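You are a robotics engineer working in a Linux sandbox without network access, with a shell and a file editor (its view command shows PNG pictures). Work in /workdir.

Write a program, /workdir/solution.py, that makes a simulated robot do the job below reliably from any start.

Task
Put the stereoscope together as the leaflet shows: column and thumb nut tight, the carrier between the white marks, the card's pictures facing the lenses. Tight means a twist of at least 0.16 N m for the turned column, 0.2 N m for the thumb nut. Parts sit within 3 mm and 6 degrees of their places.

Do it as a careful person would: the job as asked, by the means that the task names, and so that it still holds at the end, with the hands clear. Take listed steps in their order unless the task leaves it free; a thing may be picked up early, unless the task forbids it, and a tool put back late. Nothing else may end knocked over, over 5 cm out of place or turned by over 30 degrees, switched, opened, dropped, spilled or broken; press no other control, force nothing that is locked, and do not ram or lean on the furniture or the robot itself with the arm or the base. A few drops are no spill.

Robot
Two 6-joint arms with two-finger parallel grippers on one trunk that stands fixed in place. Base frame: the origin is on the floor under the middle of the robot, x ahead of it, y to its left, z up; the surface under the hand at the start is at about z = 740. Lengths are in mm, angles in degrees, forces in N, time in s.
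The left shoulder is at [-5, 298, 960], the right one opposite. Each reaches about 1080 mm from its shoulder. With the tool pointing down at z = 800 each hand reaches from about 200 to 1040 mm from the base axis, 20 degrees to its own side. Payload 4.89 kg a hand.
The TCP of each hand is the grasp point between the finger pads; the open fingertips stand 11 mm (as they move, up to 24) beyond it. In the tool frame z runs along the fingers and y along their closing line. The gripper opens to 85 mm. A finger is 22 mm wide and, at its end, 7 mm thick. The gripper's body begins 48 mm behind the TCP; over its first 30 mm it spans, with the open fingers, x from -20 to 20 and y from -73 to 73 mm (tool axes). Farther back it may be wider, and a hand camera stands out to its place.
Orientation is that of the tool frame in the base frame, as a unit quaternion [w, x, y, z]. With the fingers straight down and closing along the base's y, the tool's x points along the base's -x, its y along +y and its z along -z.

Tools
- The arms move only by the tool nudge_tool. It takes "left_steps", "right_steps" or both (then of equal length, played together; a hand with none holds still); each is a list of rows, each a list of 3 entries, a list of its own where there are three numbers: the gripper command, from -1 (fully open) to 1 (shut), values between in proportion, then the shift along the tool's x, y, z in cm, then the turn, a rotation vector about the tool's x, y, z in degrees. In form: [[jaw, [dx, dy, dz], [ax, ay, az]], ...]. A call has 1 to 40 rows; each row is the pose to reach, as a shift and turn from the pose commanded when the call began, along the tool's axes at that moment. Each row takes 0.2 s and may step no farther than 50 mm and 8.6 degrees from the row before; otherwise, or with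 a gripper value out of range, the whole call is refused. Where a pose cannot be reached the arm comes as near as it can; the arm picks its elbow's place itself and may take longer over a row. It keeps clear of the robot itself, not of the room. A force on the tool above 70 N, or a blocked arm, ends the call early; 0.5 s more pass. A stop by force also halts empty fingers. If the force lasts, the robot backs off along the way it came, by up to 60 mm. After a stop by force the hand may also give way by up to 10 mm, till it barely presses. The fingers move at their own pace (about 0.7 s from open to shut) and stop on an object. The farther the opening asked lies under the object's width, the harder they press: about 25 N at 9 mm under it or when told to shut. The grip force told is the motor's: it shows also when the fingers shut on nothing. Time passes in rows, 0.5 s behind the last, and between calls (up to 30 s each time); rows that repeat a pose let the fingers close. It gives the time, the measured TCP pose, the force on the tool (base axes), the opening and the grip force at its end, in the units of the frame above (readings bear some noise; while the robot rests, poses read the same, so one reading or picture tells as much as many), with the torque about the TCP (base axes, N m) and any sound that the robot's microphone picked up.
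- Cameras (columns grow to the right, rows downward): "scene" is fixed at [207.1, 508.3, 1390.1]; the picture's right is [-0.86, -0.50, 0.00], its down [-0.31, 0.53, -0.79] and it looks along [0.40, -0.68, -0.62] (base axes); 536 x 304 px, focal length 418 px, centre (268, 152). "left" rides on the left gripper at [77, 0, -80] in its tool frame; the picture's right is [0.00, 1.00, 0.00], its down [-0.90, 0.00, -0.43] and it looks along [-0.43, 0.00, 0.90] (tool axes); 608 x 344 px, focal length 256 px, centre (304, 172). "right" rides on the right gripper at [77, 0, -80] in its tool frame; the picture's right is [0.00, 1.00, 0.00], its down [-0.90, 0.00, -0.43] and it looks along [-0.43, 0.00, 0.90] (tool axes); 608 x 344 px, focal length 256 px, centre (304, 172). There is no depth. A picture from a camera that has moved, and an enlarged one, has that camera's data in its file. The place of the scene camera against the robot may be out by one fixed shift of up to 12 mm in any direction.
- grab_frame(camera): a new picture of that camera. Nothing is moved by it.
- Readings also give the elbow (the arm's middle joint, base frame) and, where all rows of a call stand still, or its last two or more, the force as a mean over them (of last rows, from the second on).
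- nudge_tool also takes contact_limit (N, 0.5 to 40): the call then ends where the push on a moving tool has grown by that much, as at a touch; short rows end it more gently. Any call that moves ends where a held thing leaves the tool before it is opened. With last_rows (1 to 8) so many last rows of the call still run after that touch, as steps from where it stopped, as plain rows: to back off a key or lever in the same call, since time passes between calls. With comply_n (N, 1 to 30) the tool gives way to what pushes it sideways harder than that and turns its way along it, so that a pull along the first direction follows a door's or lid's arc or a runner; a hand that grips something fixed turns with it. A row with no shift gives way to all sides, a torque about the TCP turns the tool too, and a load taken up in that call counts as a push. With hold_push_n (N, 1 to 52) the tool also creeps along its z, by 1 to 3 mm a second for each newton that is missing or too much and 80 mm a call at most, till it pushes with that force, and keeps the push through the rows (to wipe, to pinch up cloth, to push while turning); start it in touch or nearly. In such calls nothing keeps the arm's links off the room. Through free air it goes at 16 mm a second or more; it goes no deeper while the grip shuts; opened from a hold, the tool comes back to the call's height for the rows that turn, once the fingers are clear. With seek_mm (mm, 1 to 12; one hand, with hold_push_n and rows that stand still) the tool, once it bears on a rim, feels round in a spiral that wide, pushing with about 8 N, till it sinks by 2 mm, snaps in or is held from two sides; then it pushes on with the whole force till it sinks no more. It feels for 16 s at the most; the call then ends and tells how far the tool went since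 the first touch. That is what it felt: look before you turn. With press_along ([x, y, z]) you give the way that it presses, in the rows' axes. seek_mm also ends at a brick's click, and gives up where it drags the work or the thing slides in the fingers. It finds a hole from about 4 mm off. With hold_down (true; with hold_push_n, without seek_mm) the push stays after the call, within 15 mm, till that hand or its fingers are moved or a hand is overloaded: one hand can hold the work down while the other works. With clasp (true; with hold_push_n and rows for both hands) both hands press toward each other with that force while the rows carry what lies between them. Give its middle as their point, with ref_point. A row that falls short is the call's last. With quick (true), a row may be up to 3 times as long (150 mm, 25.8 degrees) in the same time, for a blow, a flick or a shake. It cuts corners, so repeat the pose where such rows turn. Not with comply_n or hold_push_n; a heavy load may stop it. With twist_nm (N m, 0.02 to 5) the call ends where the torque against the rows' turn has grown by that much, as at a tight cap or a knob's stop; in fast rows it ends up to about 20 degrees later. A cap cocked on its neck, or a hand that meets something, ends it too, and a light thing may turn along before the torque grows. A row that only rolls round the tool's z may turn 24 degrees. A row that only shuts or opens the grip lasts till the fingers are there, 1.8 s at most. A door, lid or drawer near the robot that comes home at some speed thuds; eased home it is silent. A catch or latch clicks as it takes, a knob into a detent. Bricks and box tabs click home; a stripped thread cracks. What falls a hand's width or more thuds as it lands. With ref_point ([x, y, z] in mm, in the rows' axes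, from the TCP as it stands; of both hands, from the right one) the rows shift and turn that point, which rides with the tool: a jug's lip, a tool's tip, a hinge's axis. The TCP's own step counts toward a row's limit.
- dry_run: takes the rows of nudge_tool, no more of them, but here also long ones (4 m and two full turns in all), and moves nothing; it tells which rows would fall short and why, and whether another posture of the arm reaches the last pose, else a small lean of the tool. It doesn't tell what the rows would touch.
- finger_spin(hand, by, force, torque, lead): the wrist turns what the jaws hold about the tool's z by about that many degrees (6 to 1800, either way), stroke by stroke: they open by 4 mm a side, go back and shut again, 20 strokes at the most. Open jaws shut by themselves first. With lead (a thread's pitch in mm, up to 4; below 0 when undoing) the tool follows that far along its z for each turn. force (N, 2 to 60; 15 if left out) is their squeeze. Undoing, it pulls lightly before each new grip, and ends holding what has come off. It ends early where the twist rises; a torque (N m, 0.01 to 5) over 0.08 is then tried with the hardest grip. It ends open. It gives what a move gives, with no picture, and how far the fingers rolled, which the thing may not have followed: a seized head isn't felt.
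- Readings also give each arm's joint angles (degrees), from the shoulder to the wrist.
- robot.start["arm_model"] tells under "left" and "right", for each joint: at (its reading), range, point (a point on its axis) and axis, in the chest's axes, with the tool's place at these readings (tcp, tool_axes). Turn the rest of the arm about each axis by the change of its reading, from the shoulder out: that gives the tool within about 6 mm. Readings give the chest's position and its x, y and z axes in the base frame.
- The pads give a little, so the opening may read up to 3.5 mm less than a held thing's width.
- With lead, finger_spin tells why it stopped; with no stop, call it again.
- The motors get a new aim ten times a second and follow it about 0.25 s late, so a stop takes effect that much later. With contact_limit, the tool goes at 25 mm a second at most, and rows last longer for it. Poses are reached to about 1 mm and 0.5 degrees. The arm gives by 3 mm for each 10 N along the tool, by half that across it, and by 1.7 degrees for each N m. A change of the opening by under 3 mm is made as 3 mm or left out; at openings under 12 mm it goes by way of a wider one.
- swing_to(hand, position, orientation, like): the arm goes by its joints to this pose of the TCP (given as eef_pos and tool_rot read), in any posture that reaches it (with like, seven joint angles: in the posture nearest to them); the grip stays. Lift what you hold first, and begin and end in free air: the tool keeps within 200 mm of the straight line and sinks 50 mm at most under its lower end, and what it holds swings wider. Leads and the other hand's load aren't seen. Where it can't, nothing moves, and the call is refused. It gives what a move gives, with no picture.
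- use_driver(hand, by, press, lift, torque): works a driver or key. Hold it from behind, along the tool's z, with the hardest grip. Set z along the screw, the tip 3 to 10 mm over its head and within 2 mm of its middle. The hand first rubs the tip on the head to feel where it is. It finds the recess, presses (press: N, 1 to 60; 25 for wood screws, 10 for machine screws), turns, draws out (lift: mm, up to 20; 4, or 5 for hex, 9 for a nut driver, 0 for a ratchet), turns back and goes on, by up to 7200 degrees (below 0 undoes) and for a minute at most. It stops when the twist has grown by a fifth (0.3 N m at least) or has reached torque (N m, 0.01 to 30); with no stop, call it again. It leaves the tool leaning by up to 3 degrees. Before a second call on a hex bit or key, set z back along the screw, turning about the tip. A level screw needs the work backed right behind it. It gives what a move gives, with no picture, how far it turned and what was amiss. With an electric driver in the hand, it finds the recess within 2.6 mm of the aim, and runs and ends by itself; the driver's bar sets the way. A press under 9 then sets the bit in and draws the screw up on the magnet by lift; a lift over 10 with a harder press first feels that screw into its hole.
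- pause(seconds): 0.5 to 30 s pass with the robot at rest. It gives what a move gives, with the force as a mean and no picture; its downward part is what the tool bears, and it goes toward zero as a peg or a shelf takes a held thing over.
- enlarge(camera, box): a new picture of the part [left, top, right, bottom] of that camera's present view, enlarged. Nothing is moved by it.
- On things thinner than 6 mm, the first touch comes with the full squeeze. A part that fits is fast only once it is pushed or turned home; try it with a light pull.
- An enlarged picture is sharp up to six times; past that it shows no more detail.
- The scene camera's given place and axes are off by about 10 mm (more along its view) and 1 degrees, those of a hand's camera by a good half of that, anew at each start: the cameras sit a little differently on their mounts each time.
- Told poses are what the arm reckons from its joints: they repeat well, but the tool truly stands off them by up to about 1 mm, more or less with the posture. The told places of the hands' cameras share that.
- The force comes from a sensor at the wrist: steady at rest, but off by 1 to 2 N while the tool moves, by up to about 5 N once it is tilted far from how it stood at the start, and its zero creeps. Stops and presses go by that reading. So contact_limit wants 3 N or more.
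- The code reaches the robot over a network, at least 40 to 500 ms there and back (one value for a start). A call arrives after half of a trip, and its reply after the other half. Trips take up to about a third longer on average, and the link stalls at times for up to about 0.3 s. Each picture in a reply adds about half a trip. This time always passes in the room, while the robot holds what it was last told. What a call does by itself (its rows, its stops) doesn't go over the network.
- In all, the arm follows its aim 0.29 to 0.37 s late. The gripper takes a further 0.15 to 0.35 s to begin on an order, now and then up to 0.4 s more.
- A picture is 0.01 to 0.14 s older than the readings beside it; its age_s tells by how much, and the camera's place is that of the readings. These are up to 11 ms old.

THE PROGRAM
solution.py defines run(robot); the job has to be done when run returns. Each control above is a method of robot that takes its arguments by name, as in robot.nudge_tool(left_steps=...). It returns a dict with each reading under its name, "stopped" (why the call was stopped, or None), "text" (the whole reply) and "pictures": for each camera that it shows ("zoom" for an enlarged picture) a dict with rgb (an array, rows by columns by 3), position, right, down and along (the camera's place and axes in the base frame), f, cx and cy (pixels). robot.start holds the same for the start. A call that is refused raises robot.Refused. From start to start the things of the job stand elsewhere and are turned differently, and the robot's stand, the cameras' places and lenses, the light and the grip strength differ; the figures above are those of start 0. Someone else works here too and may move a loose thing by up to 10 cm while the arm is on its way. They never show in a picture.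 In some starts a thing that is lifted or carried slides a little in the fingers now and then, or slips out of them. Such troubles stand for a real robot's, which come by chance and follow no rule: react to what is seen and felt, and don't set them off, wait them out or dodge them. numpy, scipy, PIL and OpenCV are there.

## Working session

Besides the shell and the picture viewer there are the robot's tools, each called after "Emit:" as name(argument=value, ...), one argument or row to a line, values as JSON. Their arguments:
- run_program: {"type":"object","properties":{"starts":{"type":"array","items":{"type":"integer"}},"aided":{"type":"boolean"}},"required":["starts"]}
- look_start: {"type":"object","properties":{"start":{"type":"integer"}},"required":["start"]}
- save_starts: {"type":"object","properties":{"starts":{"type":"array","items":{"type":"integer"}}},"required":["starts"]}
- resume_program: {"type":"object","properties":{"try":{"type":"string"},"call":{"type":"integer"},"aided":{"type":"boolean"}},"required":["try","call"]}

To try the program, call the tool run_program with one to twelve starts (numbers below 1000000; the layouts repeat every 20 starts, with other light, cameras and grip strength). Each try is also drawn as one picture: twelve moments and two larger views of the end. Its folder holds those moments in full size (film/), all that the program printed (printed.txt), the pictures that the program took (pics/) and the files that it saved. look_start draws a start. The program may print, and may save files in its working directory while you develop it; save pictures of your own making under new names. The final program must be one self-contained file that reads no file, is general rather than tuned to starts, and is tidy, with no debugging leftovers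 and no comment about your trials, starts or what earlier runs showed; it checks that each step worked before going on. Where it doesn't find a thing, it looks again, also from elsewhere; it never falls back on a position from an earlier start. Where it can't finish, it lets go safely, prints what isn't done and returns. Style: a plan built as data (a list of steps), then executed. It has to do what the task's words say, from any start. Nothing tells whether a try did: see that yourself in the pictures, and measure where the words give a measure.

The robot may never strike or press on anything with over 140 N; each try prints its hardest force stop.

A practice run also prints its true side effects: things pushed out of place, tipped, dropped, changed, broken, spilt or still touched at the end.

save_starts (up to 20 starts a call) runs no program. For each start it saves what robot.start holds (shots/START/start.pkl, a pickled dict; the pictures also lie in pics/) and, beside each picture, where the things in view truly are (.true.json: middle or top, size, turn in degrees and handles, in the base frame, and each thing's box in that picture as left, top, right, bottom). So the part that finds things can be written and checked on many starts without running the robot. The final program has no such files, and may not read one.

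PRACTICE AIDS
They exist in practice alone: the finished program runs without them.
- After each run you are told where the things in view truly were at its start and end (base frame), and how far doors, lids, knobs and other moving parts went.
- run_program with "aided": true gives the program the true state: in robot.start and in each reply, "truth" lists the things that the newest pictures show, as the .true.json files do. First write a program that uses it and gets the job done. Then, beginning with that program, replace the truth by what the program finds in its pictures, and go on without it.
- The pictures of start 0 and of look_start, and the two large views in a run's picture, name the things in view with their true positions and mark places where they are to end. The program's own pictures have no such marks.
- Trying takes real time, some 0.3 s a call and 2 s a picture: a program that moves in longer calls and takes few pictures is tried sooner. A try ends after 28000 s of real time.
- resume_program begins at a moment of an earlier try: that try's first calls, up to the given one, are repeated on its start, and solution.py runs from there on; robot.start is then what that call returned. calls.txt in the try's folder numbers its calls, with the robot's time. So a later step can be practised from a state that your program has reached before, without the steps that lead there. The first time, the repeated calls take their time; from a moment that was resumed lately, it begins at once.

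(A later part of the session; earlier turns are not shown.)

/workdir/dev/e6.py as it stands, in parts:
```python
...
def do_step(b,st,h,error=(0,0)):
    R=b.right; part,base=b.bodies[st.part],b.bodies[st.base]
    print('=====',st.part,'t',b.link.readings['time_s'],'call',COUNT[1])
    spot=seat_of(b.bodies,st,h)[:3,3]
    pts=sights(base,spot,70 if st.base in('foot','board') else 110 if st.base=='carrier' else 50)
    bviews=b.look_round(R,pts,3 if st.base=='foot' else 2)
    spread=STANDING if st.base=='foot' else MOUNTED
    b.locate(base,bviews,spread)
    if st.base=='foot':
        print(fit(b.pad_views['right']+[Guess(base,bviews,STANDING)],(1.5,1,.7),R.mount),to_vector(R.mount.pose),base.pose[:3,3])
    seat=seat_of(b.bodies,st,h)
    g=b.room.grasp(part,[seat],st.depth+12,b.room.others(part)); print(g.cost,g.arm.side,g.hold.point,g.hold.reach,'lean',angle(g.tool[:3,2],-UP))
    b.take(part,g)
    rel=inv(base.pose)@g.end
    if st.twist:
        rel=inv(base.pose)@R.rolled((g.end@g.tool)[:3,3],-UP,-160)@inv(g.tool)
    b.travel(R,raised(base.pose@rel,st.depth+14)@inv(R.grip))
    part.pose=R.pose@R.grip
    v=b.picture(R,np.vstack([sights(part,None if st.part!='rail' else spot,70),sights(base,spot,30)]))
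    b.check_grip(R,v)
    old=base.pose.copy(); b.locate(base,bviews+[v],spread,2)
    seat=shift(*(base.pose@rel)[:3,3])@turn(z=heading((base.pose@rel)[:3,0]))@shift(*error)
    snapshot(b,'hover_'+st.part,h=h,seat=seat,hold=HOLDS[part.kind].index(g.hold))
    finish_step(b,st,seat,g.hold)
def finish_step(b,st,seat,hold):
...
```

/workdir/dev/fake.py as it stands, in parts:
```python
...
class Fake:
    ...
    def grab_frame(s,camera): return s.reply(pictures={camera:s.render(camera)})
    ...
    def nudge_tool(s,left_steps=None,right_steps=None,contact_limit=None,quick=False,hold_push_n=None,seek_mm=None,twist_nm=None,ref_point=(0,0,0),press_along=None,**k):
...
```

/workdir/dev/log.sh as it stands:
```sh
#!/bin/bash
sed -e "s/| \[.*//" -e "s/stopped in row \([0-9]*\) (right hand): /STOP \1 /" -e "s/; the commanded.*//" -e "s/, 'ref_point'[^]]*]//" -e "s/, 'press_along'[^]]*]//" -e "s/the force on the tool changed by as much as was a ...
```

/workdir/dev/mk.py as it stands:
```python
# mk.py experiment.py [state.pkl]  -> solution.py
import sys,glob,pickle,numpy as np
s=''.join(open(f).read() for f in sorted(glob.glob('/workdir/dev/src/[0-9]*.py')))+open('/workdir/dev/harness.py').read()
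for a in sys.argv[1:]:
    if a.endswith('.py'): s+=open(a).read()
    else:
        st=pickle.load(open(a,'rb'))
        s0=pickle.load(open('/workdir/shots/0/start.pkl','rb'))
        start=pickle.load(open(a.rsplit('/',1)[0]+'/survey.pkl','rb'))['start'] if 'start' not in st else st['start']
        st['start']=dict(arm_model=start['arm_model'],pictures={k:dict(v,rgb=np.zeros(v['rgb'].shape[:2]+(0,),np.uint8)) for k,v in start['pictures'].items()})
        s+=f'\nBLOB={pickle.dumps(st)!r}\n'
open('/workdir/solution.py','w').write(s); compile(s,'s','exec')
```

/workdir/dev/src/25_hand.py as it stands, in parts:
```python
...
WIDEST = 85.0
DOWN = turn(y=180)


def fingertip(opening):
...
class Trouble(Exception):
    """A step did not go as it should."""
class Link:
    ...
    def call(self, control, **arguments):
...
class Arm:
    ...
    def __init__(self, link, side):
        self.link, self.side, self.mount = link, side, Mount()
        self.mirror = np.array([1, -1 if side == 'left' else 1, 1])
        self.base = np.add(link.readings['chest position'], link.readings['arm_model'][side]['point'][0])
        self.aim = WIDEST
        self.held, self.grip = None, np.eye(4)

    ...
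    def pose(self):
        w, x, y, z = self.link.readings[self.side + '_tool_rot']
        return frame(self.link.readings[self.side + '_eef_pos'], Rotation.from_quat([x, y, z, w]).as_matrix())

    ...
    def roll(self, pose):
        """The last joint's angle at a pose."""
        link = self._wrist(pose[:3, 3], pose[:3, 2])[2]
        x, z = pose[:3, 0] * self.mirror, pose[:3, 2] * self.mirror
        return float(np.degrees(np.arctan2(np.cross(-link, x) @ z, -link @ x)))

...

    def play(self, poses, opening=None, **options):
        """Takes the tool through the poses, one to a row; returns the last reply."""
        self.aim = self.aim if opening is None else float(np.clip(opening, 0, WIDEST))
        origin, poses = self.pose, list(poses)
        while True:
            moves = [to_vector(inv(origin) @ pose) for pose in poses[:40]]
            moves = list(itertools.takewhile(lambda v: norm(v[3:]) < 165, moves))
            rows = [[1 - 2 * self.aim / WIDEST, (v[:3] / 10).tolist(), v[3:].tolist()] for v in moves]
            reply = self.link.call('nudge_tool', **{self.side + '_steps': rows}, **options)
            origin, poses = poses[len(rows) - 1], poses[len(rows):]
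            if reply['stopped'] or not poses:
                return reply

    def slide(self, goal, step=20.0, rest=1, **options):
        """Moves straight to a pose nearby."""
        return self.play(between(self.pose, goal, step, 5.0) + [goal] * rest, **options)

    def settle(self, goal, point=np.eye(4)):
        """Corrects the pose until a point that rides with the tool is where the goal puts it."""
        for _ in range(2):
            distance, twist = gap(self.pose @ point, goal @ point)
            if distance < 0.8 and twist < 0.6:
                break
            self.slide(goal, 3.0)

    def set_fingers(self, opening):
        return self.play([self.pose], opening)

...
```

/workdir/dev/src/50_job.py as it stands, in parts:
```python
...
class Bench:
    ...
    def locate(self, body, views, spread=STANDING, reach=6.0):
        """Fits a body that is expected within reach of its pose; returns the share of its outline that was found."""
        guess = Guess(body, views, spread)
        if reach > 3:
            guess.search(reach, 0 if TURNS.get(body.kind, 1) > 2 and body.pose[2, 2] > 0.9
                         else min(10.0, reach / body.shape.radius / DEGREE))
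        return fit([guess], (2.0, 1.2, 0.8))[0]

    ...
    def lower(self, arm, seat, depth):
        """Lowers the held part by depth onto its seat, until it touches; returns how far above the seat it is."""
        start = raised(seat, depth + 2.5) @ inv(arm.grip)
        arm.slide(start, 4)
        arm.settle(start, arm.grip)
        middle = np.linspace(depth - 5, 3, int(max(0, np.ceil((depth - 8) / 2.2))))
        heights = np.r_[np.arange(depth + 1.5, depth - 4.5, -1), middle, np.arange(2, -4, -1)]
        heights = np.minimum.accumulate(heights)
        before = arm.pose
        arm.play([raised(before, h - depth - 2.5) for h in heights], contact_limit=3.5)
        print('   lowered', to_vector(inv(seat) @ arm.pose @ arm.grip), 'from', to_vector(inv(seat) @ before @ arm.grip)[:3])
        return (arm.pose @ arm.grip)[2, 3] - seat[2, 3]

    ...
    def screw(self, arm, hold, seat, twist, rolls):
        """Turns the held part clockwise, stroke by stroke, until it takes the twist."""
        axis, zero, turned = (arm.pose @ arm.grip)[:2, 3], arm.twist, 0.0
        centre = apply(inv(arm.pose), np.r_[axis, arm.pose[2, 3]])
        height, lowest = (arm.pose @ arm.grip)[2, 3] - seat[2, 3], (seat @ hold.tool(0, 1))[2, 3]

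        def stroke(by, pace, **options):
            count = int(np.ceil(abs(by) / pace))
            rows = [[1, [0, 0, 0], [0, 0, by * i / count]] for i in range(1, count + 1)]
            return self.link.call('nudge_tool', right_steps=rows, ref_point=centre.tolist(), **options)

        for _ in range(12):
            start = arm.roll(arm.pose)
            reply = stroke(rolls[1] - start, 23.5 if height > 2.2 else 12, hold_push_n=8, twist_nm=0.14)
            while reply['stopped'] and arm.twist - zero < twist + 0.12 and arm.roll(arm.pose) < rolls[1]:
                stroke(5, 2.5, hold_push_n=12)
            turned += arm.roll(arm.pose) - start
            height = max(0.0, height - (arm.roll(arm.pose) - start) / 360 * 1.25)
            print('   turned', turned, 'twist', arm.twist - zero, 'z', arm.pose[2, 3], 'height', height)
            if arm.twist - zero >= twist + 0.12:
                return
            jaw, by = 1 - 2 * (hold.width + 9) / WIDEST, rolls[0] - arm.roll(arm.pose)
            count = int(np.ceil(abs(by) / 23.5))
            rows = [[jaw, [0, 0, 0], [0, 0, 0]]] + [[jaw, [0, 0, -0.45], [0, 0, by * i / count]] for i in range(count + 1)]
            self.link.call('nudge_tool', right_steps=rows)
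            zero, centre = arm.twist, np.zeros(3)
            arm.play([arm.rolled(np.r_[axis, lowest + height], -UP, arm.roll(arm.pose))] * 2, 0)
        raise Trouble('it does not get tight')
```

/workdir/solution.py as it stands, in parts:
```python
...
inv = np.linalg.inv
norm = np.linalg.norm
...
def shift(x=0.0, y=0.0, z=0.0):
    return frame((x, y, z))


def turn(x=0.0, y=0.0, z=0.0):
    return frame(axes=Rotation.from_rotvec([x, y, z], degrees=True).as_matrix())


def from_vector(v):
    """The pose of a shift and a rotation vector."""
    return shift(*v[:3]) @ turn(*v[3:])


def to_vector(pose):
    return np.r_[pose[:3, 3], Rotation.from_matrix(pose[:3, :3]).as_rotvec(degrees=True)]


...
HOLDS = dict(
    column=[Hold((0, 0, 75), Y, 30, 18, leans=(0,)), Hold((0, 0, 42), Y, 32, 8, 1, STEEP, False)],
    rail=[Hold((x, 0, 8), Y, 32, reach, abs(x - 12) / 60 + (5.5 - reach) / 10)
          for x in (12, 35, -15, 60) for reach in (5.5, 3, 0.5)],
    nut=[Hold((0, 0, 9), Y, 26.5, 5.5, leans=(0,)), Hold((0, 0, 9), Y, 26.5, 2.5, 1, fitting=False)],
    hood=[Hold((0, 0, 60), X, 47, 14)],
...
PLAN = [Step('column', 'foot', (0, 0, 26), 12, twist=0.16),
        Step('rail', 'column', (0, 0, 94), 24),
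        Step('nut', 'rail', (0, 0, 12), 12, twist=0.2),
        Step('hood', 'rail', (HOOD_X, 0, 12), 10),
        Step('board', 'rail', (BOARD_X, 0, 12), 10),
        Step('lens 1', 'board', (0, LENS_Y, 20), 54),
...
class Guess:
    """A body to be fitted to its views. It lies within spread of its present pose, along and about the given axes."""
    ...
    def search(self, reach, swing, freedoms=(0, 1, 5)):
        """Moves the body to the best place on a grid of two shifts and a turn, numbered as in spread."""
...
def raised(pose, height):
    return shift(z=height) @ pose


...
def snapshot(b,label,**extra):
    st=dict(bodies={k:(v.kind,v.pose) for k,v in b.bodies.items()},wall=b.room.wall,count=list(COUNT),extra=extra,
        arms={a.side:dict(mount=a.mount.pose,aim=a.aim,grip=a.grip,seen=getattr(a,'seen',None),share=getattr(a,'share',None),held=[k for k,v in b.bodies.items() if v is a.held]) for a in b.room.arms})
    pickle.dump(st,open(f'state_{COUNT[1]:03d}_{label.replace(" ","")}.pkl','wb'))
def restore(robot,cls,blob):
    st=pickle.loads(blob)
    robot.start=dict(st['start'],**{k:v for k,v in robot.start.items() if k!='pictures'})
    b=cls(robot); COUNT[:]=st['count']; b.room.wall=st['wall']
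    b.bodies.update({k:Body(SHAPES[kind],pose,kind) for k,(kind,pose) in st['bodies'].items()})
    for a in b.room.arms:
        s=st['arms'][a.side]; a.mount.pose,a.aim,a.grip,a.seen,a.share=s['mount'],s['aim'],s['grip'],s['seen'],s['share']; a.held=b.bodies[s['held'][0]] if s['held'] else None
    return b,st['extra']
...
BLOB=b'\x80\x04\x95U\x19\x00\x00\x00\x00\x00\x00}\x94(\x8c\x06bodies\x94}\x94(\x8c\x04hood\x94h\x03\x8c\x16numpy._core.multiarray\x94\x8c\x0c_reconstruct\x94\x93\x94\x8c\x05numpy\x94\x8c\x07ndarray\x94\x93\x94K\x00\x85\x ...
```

View /workdir/dev/t.png

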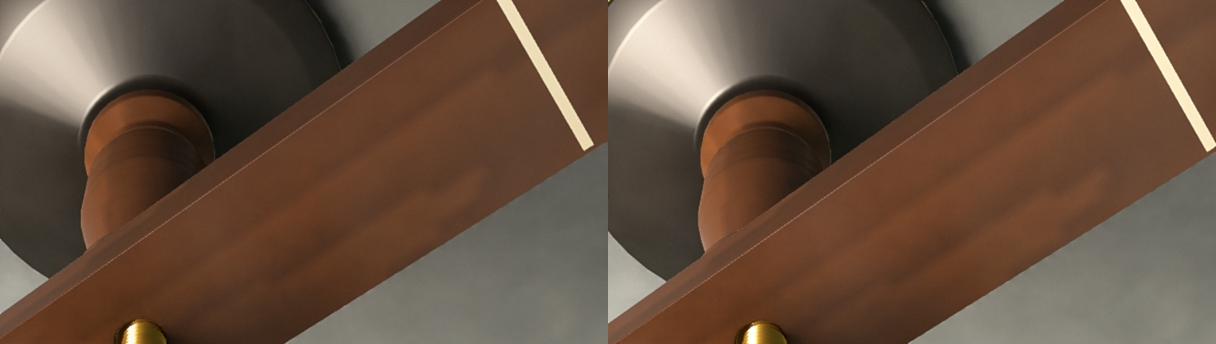

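```bash
cd /workdir && python3 - <<'EOF'
p='dev/src/25_hand.py'; s=open(p).read()
i=s.index('    def play(self'); j=s.index('    def slide(self')
s=s[:i]+'''    def play(self, poses, opening=None, **options):
        """Takes the tool through the poses, one to a row; returns the last reply."""
        self.aim = self.aim if opening is None else float(np.clip(opening, 0, WIDEST))
        poses = list(poses)
        while True:
            moves = [to_vector(inv(self.commanded) @ pose) for pose in poses[:40]]
            moves = list(itertools.takewhile(lambda v: norm(v[3:]) < 165, moves))
            reply = self.send(moves, **options)
            if not reply['stopped'] and 'hold_push_n' not in options:
                miss = to_vector(inv(poses[len(moves) - 1]) @ self.pose)
                self.commanded = self.pose @ inv(from_vector(np.clip(0.65 * miss, -STICKING, STICKING)))
            poses = poses[len(moves):]
            if reply['stopped'] or not poses:
                return reply

    def send(self, moves, **options):
        """One call of rows, each a shift and a rotation vector from the commanded pose."""
        rows = [[1 - 2 * self.aim / WIDEST, (v[:3] / 10).tolist(), v[3:].tolist()] for v in np.array(moves, float)]
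        reply = self.link.call('nudge_tool', **{self.side + '_steps': rows}, **options)
        sunk = 0 if reply['stopped'] else 0.45 * options.get('hold_push_n', 0)
        self.commanded = self.pose @ shift(z=sunk)
        return reply

'''+s[j:]
s=s.replace("        self.aim = WIDEST\n","        self.aim, self.commanded = WIDEST, self.pose\n")
s=s.replace("DOWN = turn(y=180)\n","DOWN = turn(y=180)\nSTICKING = np.array([0.6, 0.6, 0.6, 0.3, 0.3, 0.4])\n")
s=s.replace("return self.play([self.pose], opening)","""self.aim, commanded = opening, self.commanded
        self.send([np.zeros(6)])
        self.commanded = commanded""")
s=s.replace("if distance < 0.8 and twist < 0.6:","if distance < 0.6 and twist < 0.6:")
s=s.replace("            self.slide(goal, 3.0)\n","            self.play([shift(1.5, 1.5, 1.5) @ goal] * 2 + [goal] * 2)\n")
open(p,'w').write(s)
p='dev/src/50_job.py'; s=open(p).read()
s=s.replace('''            rows = [[1, [0, 0, 0], [0, 0, by * i / count]] for i in range(1, count + 1)]
            return self.link.call('nudge_tool', right_steps=rows, ref_point=centre.tolist(), **options)
''','''            return arm.send([(0, 0, 0, 0, 0, by * i / count) for i in range(1, count + 1)], ref_point=centre.tolist(), **options)
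''')
i=s.index("            jaw, by = 1"); j=s.index("            zero, centre = arm.twist")
s=s[:i]+'''            arm.aim, by = hold.width + 9, rolls[0] - arm.roll(arm.pose)
            count, rise = int(np.ceil(abs(by) / 23.5)), (inv(arm.commanded) @ arm.pose)[2, 3]
            arm.send([np.zeros(6)] + [(0, 0, rise, 0, 0, by * i / count) for i in range(count + 1)])
'''+s[j:]
s=s.replace("before = arm.pose\n        arm.play([raised(before, h - depth - 2.5)","before = arm.pose\n        arm.play([raised(start, h - depth - 2.5)")
open(p,'w').write(s)
p='dev/e6.py'; s=open(p).read()
s=s.replace("    b.locate(base,bviews,spread)\n","""    if st.part=='hood': Guess(base,bviews,spread,base.pose).search(20,12)
    if b.locate(base,bviews,spread)<0.4: raise Trouble('base lost')
""")
open(p,'w').write(s)
EOF
cat > dev/r1.py <<'EOF'
def run(robot):
    b,ex=restore(robot,Bench,BLOB); R=b.right; st=PLAN[2]
    finish_step(b,st,ex['seat'],HOLDS['nut'][ex['hold']])
    for st in PLAN[3:]:
        snapshot(b,'before_'+st.part,h=ex['h'])
        do_step(b,st,ex['h'])
EOF
python3 dev/mk.py dev/e6.py && python3 dev/fake.py 1 /workdir/solution.py 2>&1 | cut -c1-200 | grep  'turned [0-9]\|FAKE\|Error\|Trouble\|line' ; python3 dev/mk.py dev/e6.py dev/r1.py runs/016_start1/state_130_hover_nut.pkl
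```

```text
   turned 319.9256692754122 twist 0.03 z 849.1 height 2.3992806040536827
   turned 640.0880243812355 twist 0.03 z 848.0 height 1.2876057599362407
   turned 960.2503794870588 twist 0.03 z 846.8 height 0.17593091581879872
   turned 1060.01862448974 twist 0.33 z 846.5 height 0.0
   turned 319.9784613384781 twist 0.03 z 902.3 height 2.324452176621808
FAKE: hand hits nut call 102
   turned 342.8098369383699 twist 0.63 z 901.9 height 2.245176566899961
FAKE END 1 placed 10 sim 561 calls 275 pics 91 cpu 45 ['hand hits nut']
```

Emit:
resume_program(
  try="runs/016_start1",
  call=130,
  aided=true,
)

```text
start 1: the program ran to its end; ended at 724 s after 199 calls; force stops 0; side effects: none; picture: runs/018_start1/film.png
truly, at the start (base frame, mm): iron foot middle [572.0, -172.0, 759.0], turned -26.0 degrees; slide rail middle [912.0, -205.0, 751.0], turned -90.0 degrees; eye hood middle [574.0, 179.0, 771.0], turned 109.0 degrees; lens board middle [798.0, -88.0, 777.0], turned -51.0 degrees; framed lens middle [737.0, -399.0, 779.0], turned -11.0 degrees; framed lens middle [719.0, -487.0, 779.0], turned -11.0 degrees; dividing fin middle [748.0, -218.0, 770.0], turned 87.0 degrees; card carrier middle [827.0, 80.0, 769.0], turned -27.0 degrees; stereo card middle [797.0, -457.0, 790.0], turned -11.0 degrees; turned column middle [632.0, -306.0, 799.0], turned -74.0 degrees; thumb nut middle [534.0, -302.0, 747.0], turned -98.0 degrees; new wheel middle [655.0, 325.0, 764.0], turned -90.0 degrees; peg board middle [730.0, 325.0, 752.0], turned -90.0 degrees; corroded wheel middle [805.0, 325.0, 764.0], turned -90.0 degrees
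truly, at the end (base frame, mm): iron foot middle [572.0, -171.0, 759.0], turned -26.0 degrees; slide rail middle [577.0, -180.0, 871.0], turned -68.0 degrees; eye hood middle [528.0, -61.0, 903.0], turned -68.0 degrees; lens board middle [541.0, -92.0, 909.0], turned -68.0 degrees; framed lens middle [513.0, -104.0, 925.0], turned -68.0 degrees; framed lens middle [569.0, -81.0, 925.0], turned -68.0 degrees; dividing fin middle [553.0, -122.0, 902.0], turned -68.0 degrees; card carrier middle [610.0, -263.0, 889.0], turned -67.0 degrees; stereo card middle [612.0, -263.0, 929.0], turned 113.0 degrees; turned column middle [572.0, -171.0, 825.0], turned 113.0 degrees; thumb nut middle [572.0, -171.0, 879.0], turned 58.0 degrees; slotted holder middle [763.0, -450.0, 748.0], turned -101.0 degrees
_tool {} pos=[803.1, -424.9, 837.3]  F=[0.5, -0.1, -0.2] T=[0.0, 0.04, 0.01] o=1.9 | None | []
   took card opening 1.9 miss [-0.69  0.42  0.07  0.07  0.27  0.03] force [ 0.5 -0.1 -0.2]
  fit#78 card n=1 share=0.68 d=[-0.2  -0.09 -0.49 -0.25 -0.63 -0.11] at=[-13.94   0.27  95.93] yaw=89.9 tilt=168.9
  call320 t=701.8 nudge_tool {} pos=[802.9, -424.9, 877.5] miss=[-0.08 -0.2  -0.19  0.01 -0.01  0.09] F=[0.2, 0.0, -0.8] T=[-0.03, 0.01, -0.02] o=1.9 | None | []
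  call321 t=708.1 nudge_tool {'quick': False} pos=[579.5, -275.7, 1022.5] miss=[0.48 0.05 0.28 0.13 0.26 0.03] F=[0.0, 0.1, -0.5] T=[0.0, -0.03, 0.03] o=1.9 | None | []
  fit#79 card n=1 share=0.71 d=[ 0.28  0.15  0.38 -0.09  1.01  0.2 ] at=[-12.29   0.5   96.54] yaw=90.1 tilt=167.9
   grip change [ 0.23  1.5  -0.92  1.01 -0.13 -0.18] 0.71
  fit#80 carrier n=3 share=0.75 d=[ 0.08  0.02  0.08 -0.1   0.04  0.05] at=[ 609.87 -262.89  859.08] yaw=112.5 tilt=0.1
  call323 t=710.7 nudge_tool {} pos=[579.5, -275.8, 1010.9] miss=[ 0.81 -0.15  0.83  0.29 -0.05 -0.34] F=[0.0, -0.3, -0.1] T=[0.04, -0.03, 0.02] o=1.9 | None | []
  call324 t=712.6 nudge_tool {} pos=[580.2, -275.5, 1012.7] miss=[-0.33 -0.15 -0.76 -0.15 -0.14 -0.18] F=[0.2, -0.1, -0.6] T=[0.01, 0.01, 0.03] o=1.9 | None | []
  call325 t=714.4 nudge_tool {} pos=[580.1, -275.5, 1011.3] miss=[ 0.07 -0.11  0.58 -0.15 -0.14 -0.18] F=[-0.3, -0.4, 0.0] T=[0.06, -0.05, 0.03] o=1.9 | None | []
  call326 t=720.1 nudge_tool {'contact_limit': 3.5} pos=[579.9, -275.6, 975.2] miss=[-0.47 -0.13 -2.78 -0.15 -0.14 -0.18] F=[-0.2, -0.5, 0.9] T=[0.09, -0.05, 0.03] o=1.9 | stopped in row 24 (right hand): the force on the tool changed by as much as was asked; the commanded pose now lies on the row's line, as far along as the tool got | ["stopped in row 24 (right hand): the force on the tool changed by as much as was asked; the commanded pose now lies on the row's line, as far along as the tool got"]
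   lowered [ 0.16 -0.06 -0.1  -0.14 -0.1   0.21] from [ 0.18 -0.28 36.  ]
  call327 t=721.7 nudge_tool {} pos=[579.9, -275.6, 975.2]  F=[-0.3, -0.7, 0.3] T=[0.11, -0.05, 0.03] o=16.0 | None | []
  call328 t=723.7 nudge_tool {} pos=[565.5, -281.2, 1042.9] miss=[-0.04  0.4   0.56  0.    0.    0.  ] F=[0.0, -0.4, -0.3] T=[0.06, -0.03, 0.02] o=16.0 | None | []
  fit#81 card n=1 share=0.88 d=[1.71 0.25 0.11 0.23 0.1  0.22] at=[ 611.5  -262.34  883.09] yaw=112.9 tilt=0.4
   truth [('card carrier', [610.0, -263.0, 889.0], -67.0, 0), ('stereo card', [612.0, -263.0, 929.0], 113.0, 0)]
```

```bash
cd /workdir; dev/log.sh runs/018_start1 | sed -e 's/ T=\[[^,]*,[^,]*, / Tz=/' -e 's/  */ /g' | grep '=====\|turned\|lowered\|felt\|took\|grip ch\|hold_push_n.: \(12\|6\)\|truth\|lean' | cut -c1-160
```

```text
 lowered [ 0.26 0.76 7.53 -0.1 -0.01 -0.06] from [ 0.3 0.06 14.43]
 turned 320.0290771083106 twist 0.009999999999999998 z 905.4 height 6.418513092625562
 turned 639.5478472705524 twist 0.01 z 904.5 height 5.309072918451111
 turned 959.0099651480841 twist 0.03 z 903.0 height 4.1998294535985705
 turned 1278.9347031557622 twist 0.04 z 901.5 height 3.0889796688496887
 turned 1598.885028283957 twist 0.05 z 900.3 height 1.978041039932346
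 turned 1918.541868203467 twist 0.03 z 900.0 height 0.8681214568784921
 call152 t=363.4 {'ref_point': [0.0, 0.0, 0.0], 'hold_push_n': 12} pos=[572.0, -171.7, 898.3] F=[-4.0, -1.4, 15.7] Tz=0.24] o=26.9
 call153 t=364.8 {'ref_point': [0.0, 0.0, 0.0], 'hold_push_n': 12} pos=[572.0, -171.7, 898.2] F=[-2.6, -0.6, 12.0] Tz=0.26] o=26.9
 call154 t=366.1 {'ref_point': [0.0, 0.0, 0.0], 'hold_push_n': 12} pos=[571.7, -171.6, 897.9] F=[-2.8, -0.8, 11.7] Tz=0.29] o=26.9
 call155 t=367.5 {'ref_point': [0.0, 0.0, 0.0], 'hold_push_n': 12} pos=[571.8, -171.5, 897.5] F=[-1.5, -0.4, 9.2] Tz=0.21] o=26.9
 call156 t=368.9 {'ref_point': [0.0, 0.0, 0.0], 'hold_push_n': 12} pos=[572.0, -171.3, 896.2] F=[-2.0, -0.8, 9.6] Tz=0.11] o=26.9
 call157 t=370.3 {'ref_point': [0.0, 0.0, 0.0], 'hold_push_n': 12} pos=[572.1, -171.6, 895.6] F=[-3.4, 1.6, 11.3] Tz=0.27] o=26.4
 call158 t=371.7 {'ref_point': [0.0, 0.0, 0.0], 'hold_push_n': 12} pos=[571.9, -171.7, 895.6] F=[-3.0, -2.0, 12.1] Tz=0.41] o=26.9
 turned 2206.4745936692407 twist 0.41 z 895.6 height 0.0
 truth [('slide rail', [577.0, -180.0, 871.0], -68.0, 0), ('thumb nut', [572.0, -171.0, 879.0], 58.0, 0)]
===== hood t 375.6 call 161
0.6480548848212995 right (0, 0, 60) 14 lean 0.0
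 took hood opening 46.7 miss [ 0.09 0.23 -0.32 0.34 0.06 -0.02] force [0.2 0. 0.4]
 grip change [0.02 0.44 0.19 0.5 0.15 0.03] 0.78
 lowered [ 0.02 0.32 0.82 -0.18 -0.07 -0.24] from [ 0.22 -0.12 12.52]
 truth [('slide rail', [577.0, -180.0, 871.0], -68.0, 0), ('eye hood', [529.0, -62.0, 903.0], -68.0, 0)]
===== board t 424.0 call 184
0.5237312194300398 right (0, 0, 69) 3 lean 0.0
 took board opening 14.1 miss [-0.12 -0.45 -0.01 0.29 0.03 -0.15] force [ 0. -0.2 0.7]
 grip change [ 0.74 0.22 0.4 -0.18 -0.54 0.02] 0.72
 lowered [-0.21 -0.3 0.08 -0.37 0.07 0.08] from [-0.44 -0.17 12.48]
 truth [('slide rail', [577.0, -180.0, 871.0], -68.0, 0), ('lens board', [541.0, -92.0, 909.0], -68.0, 0)]
===== lens 1 t 470.4 call 207
1.0881103263050727 right (0, 0, 60) 4 lean 11.999999999999988
 took lens opening 6.1 miss [-0.3 -0.19 0.09 0. -0.13 0.12] force [0.1 0.3 0.2]
 grip change [ 0.19 1.36 0.37 1.37 -0.05 0.03] 0.86
 lowered [-0.26 1.2 0.02 0.44 0.23 0.24] from [ 0.63 0. 56.68]
 truth [('lens board', [541.0, -92.0, 909.0], -68.0, 0), ('framed lens', [513.0, -104.0, 925.0], -68.0, 0), ('framed lens', [719.0, -487.0, 779.0], -11.0, 0)]
===== lens 2 t 521.0 call 231
1.6851974547588733 right (0, 0, 60) 4 lean 24.000000000000004
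 took lens opening 6.1 miss [ 0.09 -0.25 -0.5 -0.19 -0.7 -0.12] force [0.6 0.1 0. ]
 grip change [ 0.15 0.65 0.27 0.49 -0.17 0.07] 0.81
 lowered [-0.52 0.06 0.23 0.14 0.2 -0.15] from [-0.07 0.63 56.93]
 truth [('lens board', [541.0, -92.0, 909.0], -68.0, 0), ('framed lens', [513.0, -104.0, 925.0], -68.0, 0), ('framed lens', [569.0, -81.0, 925.0], -68.0, 0)]
===== fin t 576.6 call 257
0.38449877727435455 right (0, 0, 46) 12 lean 0.0
 took fin opening 6.1 miss [-0.35 0.22 -0.06 0.14 -0.28 -0.12] force [-0.1 0.3 0.1]
 lowered [-0.22 -0.33 -0.42 0.03 0.03 -0.13] from [-0.11 -0.05 12.38]
 truth [('slide rail', [577.0, -180.0, 871.0], -68.0, 0), ('dividing fin', [553.0, -122.0, 902.0], -68.0, 0)]
===== carrier t 621.6 call 279
0.7605802012759523 right (0, 42, 19) 4.5 lean 0.0
 took carrier opening 22.1 miss [-0.34 0.43 -0.43 0.1 0.1 0.37] force [ 0.4 -0.3 0.1]
 grip change [-0.12 0.81 0.33 0.21 -0.11 -0.23] 0.85
 lowered [ 0.31 0.4 -0.67 0.1 -0.16 0.12] from [ 0.55 0.54 14.85]
 truth [('slide rail', [577.0, -180.0, 871.0], -68.0, 0), ('card carrier', [610.0, -263.0, 889.0], -67.0, 0)]
===== card t 672.0 call 304
1.346575417189673 right (0, 30, 78) 10 lean 11.999999999999988
 took card opening 1.9 miss [-0.69 0.42 0.07 0.07 0.27 0.03] force [ 0.5 -0.1 -0.2]
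 grip change [ 0.23 1.5 -0.92 1.01 -0.13 -0.18] 0.71
 lowered [ 0.16 -0.06 -0.1 -0.14 -0.1 0.21] from [ 0.18 -0.28 36. ]
 truth [('card carrier', [610.0, -263.0, 889.0], -67.0, 0), ('stereo card', [612.0, -263.0, 929.0], 113.0, 0)]
```

View /workdir/runs/018_start1/film.png

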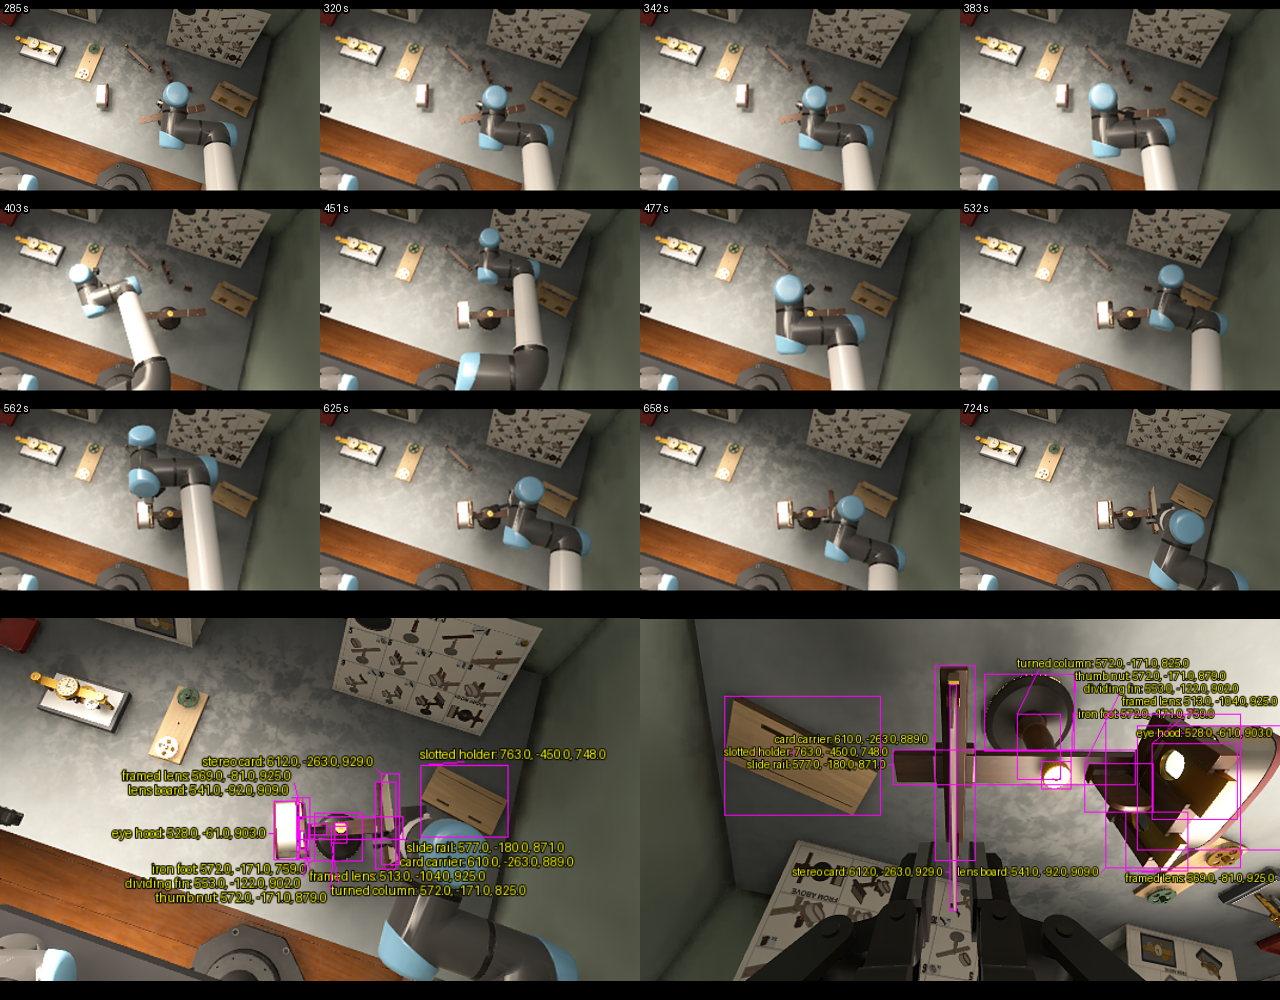

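```bash
cd /workdir && dev/log.sh runs/018_start1 | sed -e 's/  */ /g' | grep 'call14[6-9]\|call15[01] '; cat > dev/e4.py <<'EOF'
def tr(r,names=('turned column','iron foot','thumb nut','slide rail')):
    return [(t['name'][:6],t['yaw']) for t in r.get('truth',[]) if t['name'] in names]
def show(robot,r,label,pic=True):
    ex=[l[:60] for l in r['text'].split('\n') if not l.startswith(('left_','right_','chest','time_s','right joints'))]
    g=robot.grab_frame(camera='right') if pic else {}
    print(label,r['time_s'],r['right_eef_pos'],'Fz',r['right_wrist_force'][2],'T',r['right_ft_torque'][2],'o',r['right_opening'],r['right_finger_force'],'roll',r['right_joint angles'][-1],ex,tr(g))
def run(robot):
    def roll(j,n,a,**k): return robot.nudge_tool(right_steps=[[j,[0,0,0],[0,0,a*i]] for i in range(1,n+1)],**k)
    r=roll(1,18,12); show(robot,r,'turn')
    for i in range(14):
        r=roll(1,2,3,hold_push_n=4); show(robot,r,'step',r['right_ft_torque'][2]>0.08)
        if r['right_eef_pos'][2]<897: break
EOF
cp dev/e4.py solution.py
```

```text
 call146 t=341.9 {} pos=[572.2, -171.3, 901.2] F=[0.1, 0.3, -0.1] T=[-0.05, 0.0, 0.01] o=35.5
 call147 t=343.3 {} pos=[572.0, -171.4, 901.3] miss=[ 0.13 0.02 -0.52 0.14 0.34 0.25] F=[2.9, 1.0, 1.7] T=[-0.04, 0.01, 0.01] o=26.9
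 call148 t=349.7 {'ref_point': [0.0, 0.0, 0.0], 'hold_push_n': 8, 'twist_nm': 0.14} pos=[572.2, -171.1, 900.0] F=[1.9, 0.6, 7.1] T=[-0.04, 0.01, 0.04] o=26.9
 call149 t=354.7 {} pos=[571.7, -171.2, 900.7] F=[0.2, 0.0, -0.3] T=[0.01, 0.02, 0.0] o=35.5
 call150 t=356.6 {} pos=[571.6, -171.3, 899.6] miss=[-0.28 -0.02 0.07 0.03 0.46 0.08] F=[0.3, 0.0, 0.3] T=[0.02, 0.06, 0.02] o=26.9
 call151 t=362.1 {'ref_point': [0.0, 0.0, 0.0], 'hold_push_n': 8, 'twist_nm': 0.14} pos=[572.0, -171.8, 898.6] F=[-0.6, 0.0, 0.8] T=[0.01, 0.01, -0.15] o=26.9 | STOP 23
```

Emit:
resume_program(
  try="runs/018_start1",
  call=150,
  aided=true,
)

```text
start 1: the program ran to its end; ended at 387 s after 26 calls; force stops 0; side effects: stereo nut is still touched; picture: runs/019_start1/film.png
truly, at the start (base frame, mm): iron foot middle [572.0, -172.0, 759.0], turned -26.0 degrees; slide rail middle [912.0, -205.0, 751.0], turned -90.0 degrees; eye hood middle [574.0, 179.0, 771.0], turned 109.0 degrees; lens board middle [798.0, -88.0, 777.0], turned -51.0 degrees; framed lens middle [737.0, -399.0, 779.0], turned -11.0 degrees; framed lens middle [719.0, -487.0, 779.0], turned -11.0 degrees; dividing fin middle [748.0, -218.0, 770.0], turned 87.0 degrees; card carrier middle [827.0, 80.0, 769.0], turned -27.0 degrees; stereo card middle [797.0, -457.0, 790.0], turned -11.0 degrees; turned column middle [632.0, -306.0, 799.0], turned -74.0 degrees; thumb nut middle [534.0, -302.0, 747.0], turned -98.0 degrees; new wheel middle [655.0, 325.0, 764.0], turned -90.0 degrees; peg board middle [730.0, 325.0, 752.0], turned -90.0 degrees; corroded wheel middle [805.0, 325.0, 764.0], turned -90.0 degrees
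truly, at the end (base frame, mm): iron foot middle [572.0, -171.0, 759.0], turned -26.0 degrees; slide rail middle [577.0, -180.0, 871.0], turned -69.0 degrees; eye hood middle [574.0, 179.0, 771.0], turned 109.0 degrees; lens board middle [798.0, -88.0, 777.0], turned -51.0 degrees; framed lens middle [737.0, -399.0, 779.0], turned -11.0 degrees; framed lens middle [719.0, -487.0, 779.0], turned -11.0 degrees; dividing fin middle [748.0, -218.0, 770.0], turned 87.0 degrees; card carrier middle [827.0, 80.0, 769.0], turned -27.0 degrees; stereo card middle [797.0, -457.0, 790.0], turned -11.0 degrees; turned column middle [572.0, -171.0, 825.0], turned 113.0 degrees; thumb nut middle [572.0, -171.0, 879.0], turned 52.0 degrees; slotted holder middle [763.0, -450.0, 748.0], turned -101.0 degrees
turn 362.0 [571.9, -171.7, 898.9] Fz 0.1 T 0.01 o 26.9 34.7 roll 56.4 [] [('iron f', -26.0), ('slide ', -60.0), ('turned', 120.0), ('thumb ', 108.0)]
step 363.8 [572.0, -171.6, 898.8] Fz 3.0 T 0.03 o 26.9 35.0 roll 62.2 [] []
step 365.3 [571.9, -171.8, 898.8] Fz 3.0 T 0.02 o 26.9 34.3 roll 68.3 [] []
step 366.7 [572.0, -171.7, 898.8] Fz 3.5 T 0.06 o 26.9 35.0 roll 74.3 [] []
step 368.0 [572.0, -171.7, 898.7] Fz 3.5 T 0.07 o 26.9 34.7 roll 80.0 [] []
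step 369.3 [571.9, -171.7, 898.7] Fz 3.1 T 0.11 o 26.9 34.6 roll 86.1 [] [('iron f', -26.0), ('slide ', -61.0), ('turned', 120.0), ('thumb ', 78.0)]
step 371.2 [571.9, -171.7, 898.7] Fz 3.2 T 0.18 o 26.9 35.0 roll 91.9 [] [('iron f', -26.0), ('slide ', -61.0), ('turned', 120.0), ('thumb ', 72.0)]
step 373.2 [571.8, -171.7, 898.7] Fz 3.2 T 0.28 o 26.9 35.0 roll 97.9 [] [('iron f', -26.0), ('slide ', -62.0), ('turned', 119.0), ('thumb ', 66.0)]
step 375.1 [571.8, -171.7, 898.7] Fz 3.4 T 0.28 o 26.9 34.3 roll 103.8 [] [('iron f', -26.0), ('slide ', -67.0), ('turned', 114.0), ('thumb ', 60.0)]
step 376.9 [571.8, -171.7, 898.5] Fz 5.0 T 0.3 o 26.9 34.7 roll 109.8 [] [('iron f', -26.0), ('slide ', -68.0), ('turned', 113.0), ('thumb ', 57.0)]
step 378.8 [571.8, -171.5, 898.3] Fz 5.3 T 0.24 o 26.9 34.0 roll 115.9 [] [('iron f', -26.0), ('slide ', -68.0), ('turned', 113.0), ('thumb ', 56.0)]
step 380.7 [571.8, -171.3, 898.1] Fz 5.1 T 0.25 o 26.9 34.7 roll 122.1 [] [('iron f', -26.0), ('slide ', -68.0), ('turned', 113.0), ('thumb ', 56.0)]
step 382.6 [571.9, -171.1, 897.9] Fz 3.6 T 0.39 o 26.4 35.2 roll 127.9 [] [('iron f', -26.0), ('slide ', -68.0), ('turned', 113.0), ('thumb ', 55.0)]
step 384.5 [572.0, -170.9, 897.8] Fz 3.0 T 0.36 o 26.9 34.9 roll 133.6 [] [('iron f', -26.0), ('slide ', -69.0), ('turned', 113.0), ('thumb ', 53.0)]
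step 386.5 [571.9, -171.2, 897.6] Fz 3.2 T 0.31 o 26.9 34.4 roll 139.8 [] [('iron f', -26.0), ('slide ', -69.0), ('turned', 113.0), ('thumb ', 52.0)]
```

```bash
cd /workdir && sed -n 150,156p runs/019_start1/calls.txt; python3 - <<'EOF'
s=open('dev/e4.py').read()
s=s[:s.index("    r=roll(1,18,12)")]+"""    r=robot.finger_spin(hand='right',by=120,force=60,torque=0.33,lead=1.25); show(robot,r,'spin')
"""
open('dev/e4.py','w').write(s)
EOF
cp dev/e4.py solution.py; python3 - <<'EOF'
import pickle
print([ (s,pickle.load(open(f'/workdir/shots/{s}/start.pkl','rb'))['right_finger_force']) for s in range(5)])
EOF
```

```text
150 356.6 s nudge_tool
151 362.0 s nudge_tool
152 362.3 s grab_frame
153 363.8 s nudge_tool
154 365.3 s nudge_tool
155 366.7 s nudge_tool
156 368.0 s nudge_tool
[(0, 0.0), (1, 0.0), (2, 0.0), (3, 0.1), (4, 0.0)]
```

Emit:
resume_program(
  try="runs/019_start1",
  call=152,
  aided=true,
)

```text
start 1: the program ran to its end; ended at 381 s after 2 calls; force stops 0; side effects: none; picture: runs/020_start1/film.png
truly, at the start (base frame, mm): iron foot middle [572.0, -172.0, 759.0], turned -26.0 degrees; slide rail middle [912.0, -205.0, 751.0], turned -90.0 degrees; eye hood middle [574.0, 179.0, 771.0], turned 109.0 degrees; lens board middle [798.0, -88.0, 777.0], turned -51.0 degrees; framed lens middle [737.0, -399.0, 779.0], turned -11.0 degrees; framed lens middle [719.0, -487.0, 779.0], turned -11.0 degrees; dividing fin middle [748.0, -218.0, 770.0], turned 87.0 degrees; card carrier middle [827.0, 80.0, 769.0], turned -27.0 degrees; stereo card middle [797.0, -457.0, 790.0], turned -11.0 degrees; turned column middle [632.0, -306.0, 799.0], turned -74.0 degrees; thumb nut middle [534.0, -302.0, 747.0], turned -98.0 degrees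; new wheel middle [655.0, 325.0, 764.0], turned -90.0 degrees; peg board middle [730.0, 325.0, 752.0], turned -90.0 degrees; corroded wheel middle [805.0, 325.0, 764.0], turned -90.0 degrees
truly, at the end (base frame, mm): iron foot middle [572.0, -171.0, 759.0], turned -26.0 degrees; slide rail middle [577.0, -180.0, 871.0], turned -67.0 degrees; eye hood middle [574.0, 179.0, 771.0], turned 109.0 degrees; lens board middle [798.0, -88.0, 777.0], turned -51.0 degrees; framed lens middle [737.0, -399.0, 779.0], turned -11.0 degrees; framed lens middle [719.0, -487.0, 779.0], turned -11.0 degrees; dividing fin middle [748.0, -218.0, 770.0], turned 87.0 degrees; card carrier middle [827.0, 80.0, 769.0], turned -27.0 degrees; stereo card middle [797.0, -457.0, 790.0], turned -11.0 degrees; turned column middle [572.0, -171.0, 825.0], turned 113.0 degrees; thumb nut middle [572.0, -171.0, 879.0], turned 56.0 degrees; slotted holder middle [763.0, -450.0, 748.0], turned -101.0 degrees
spin 380.2 [572.0, -171.6, 897.6] Fz 0.3 T 0.01 o 39.7 0.1 roll 60.9 ['fingers rolled: 50.0', 'strokes: 2', 'stopped: the twist at the wrist rose to the torque asked for'] [('iron f', -26.0), ('slide ', -67.0), ('turned', 113.0), ('thumb ', 56.0)]
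```

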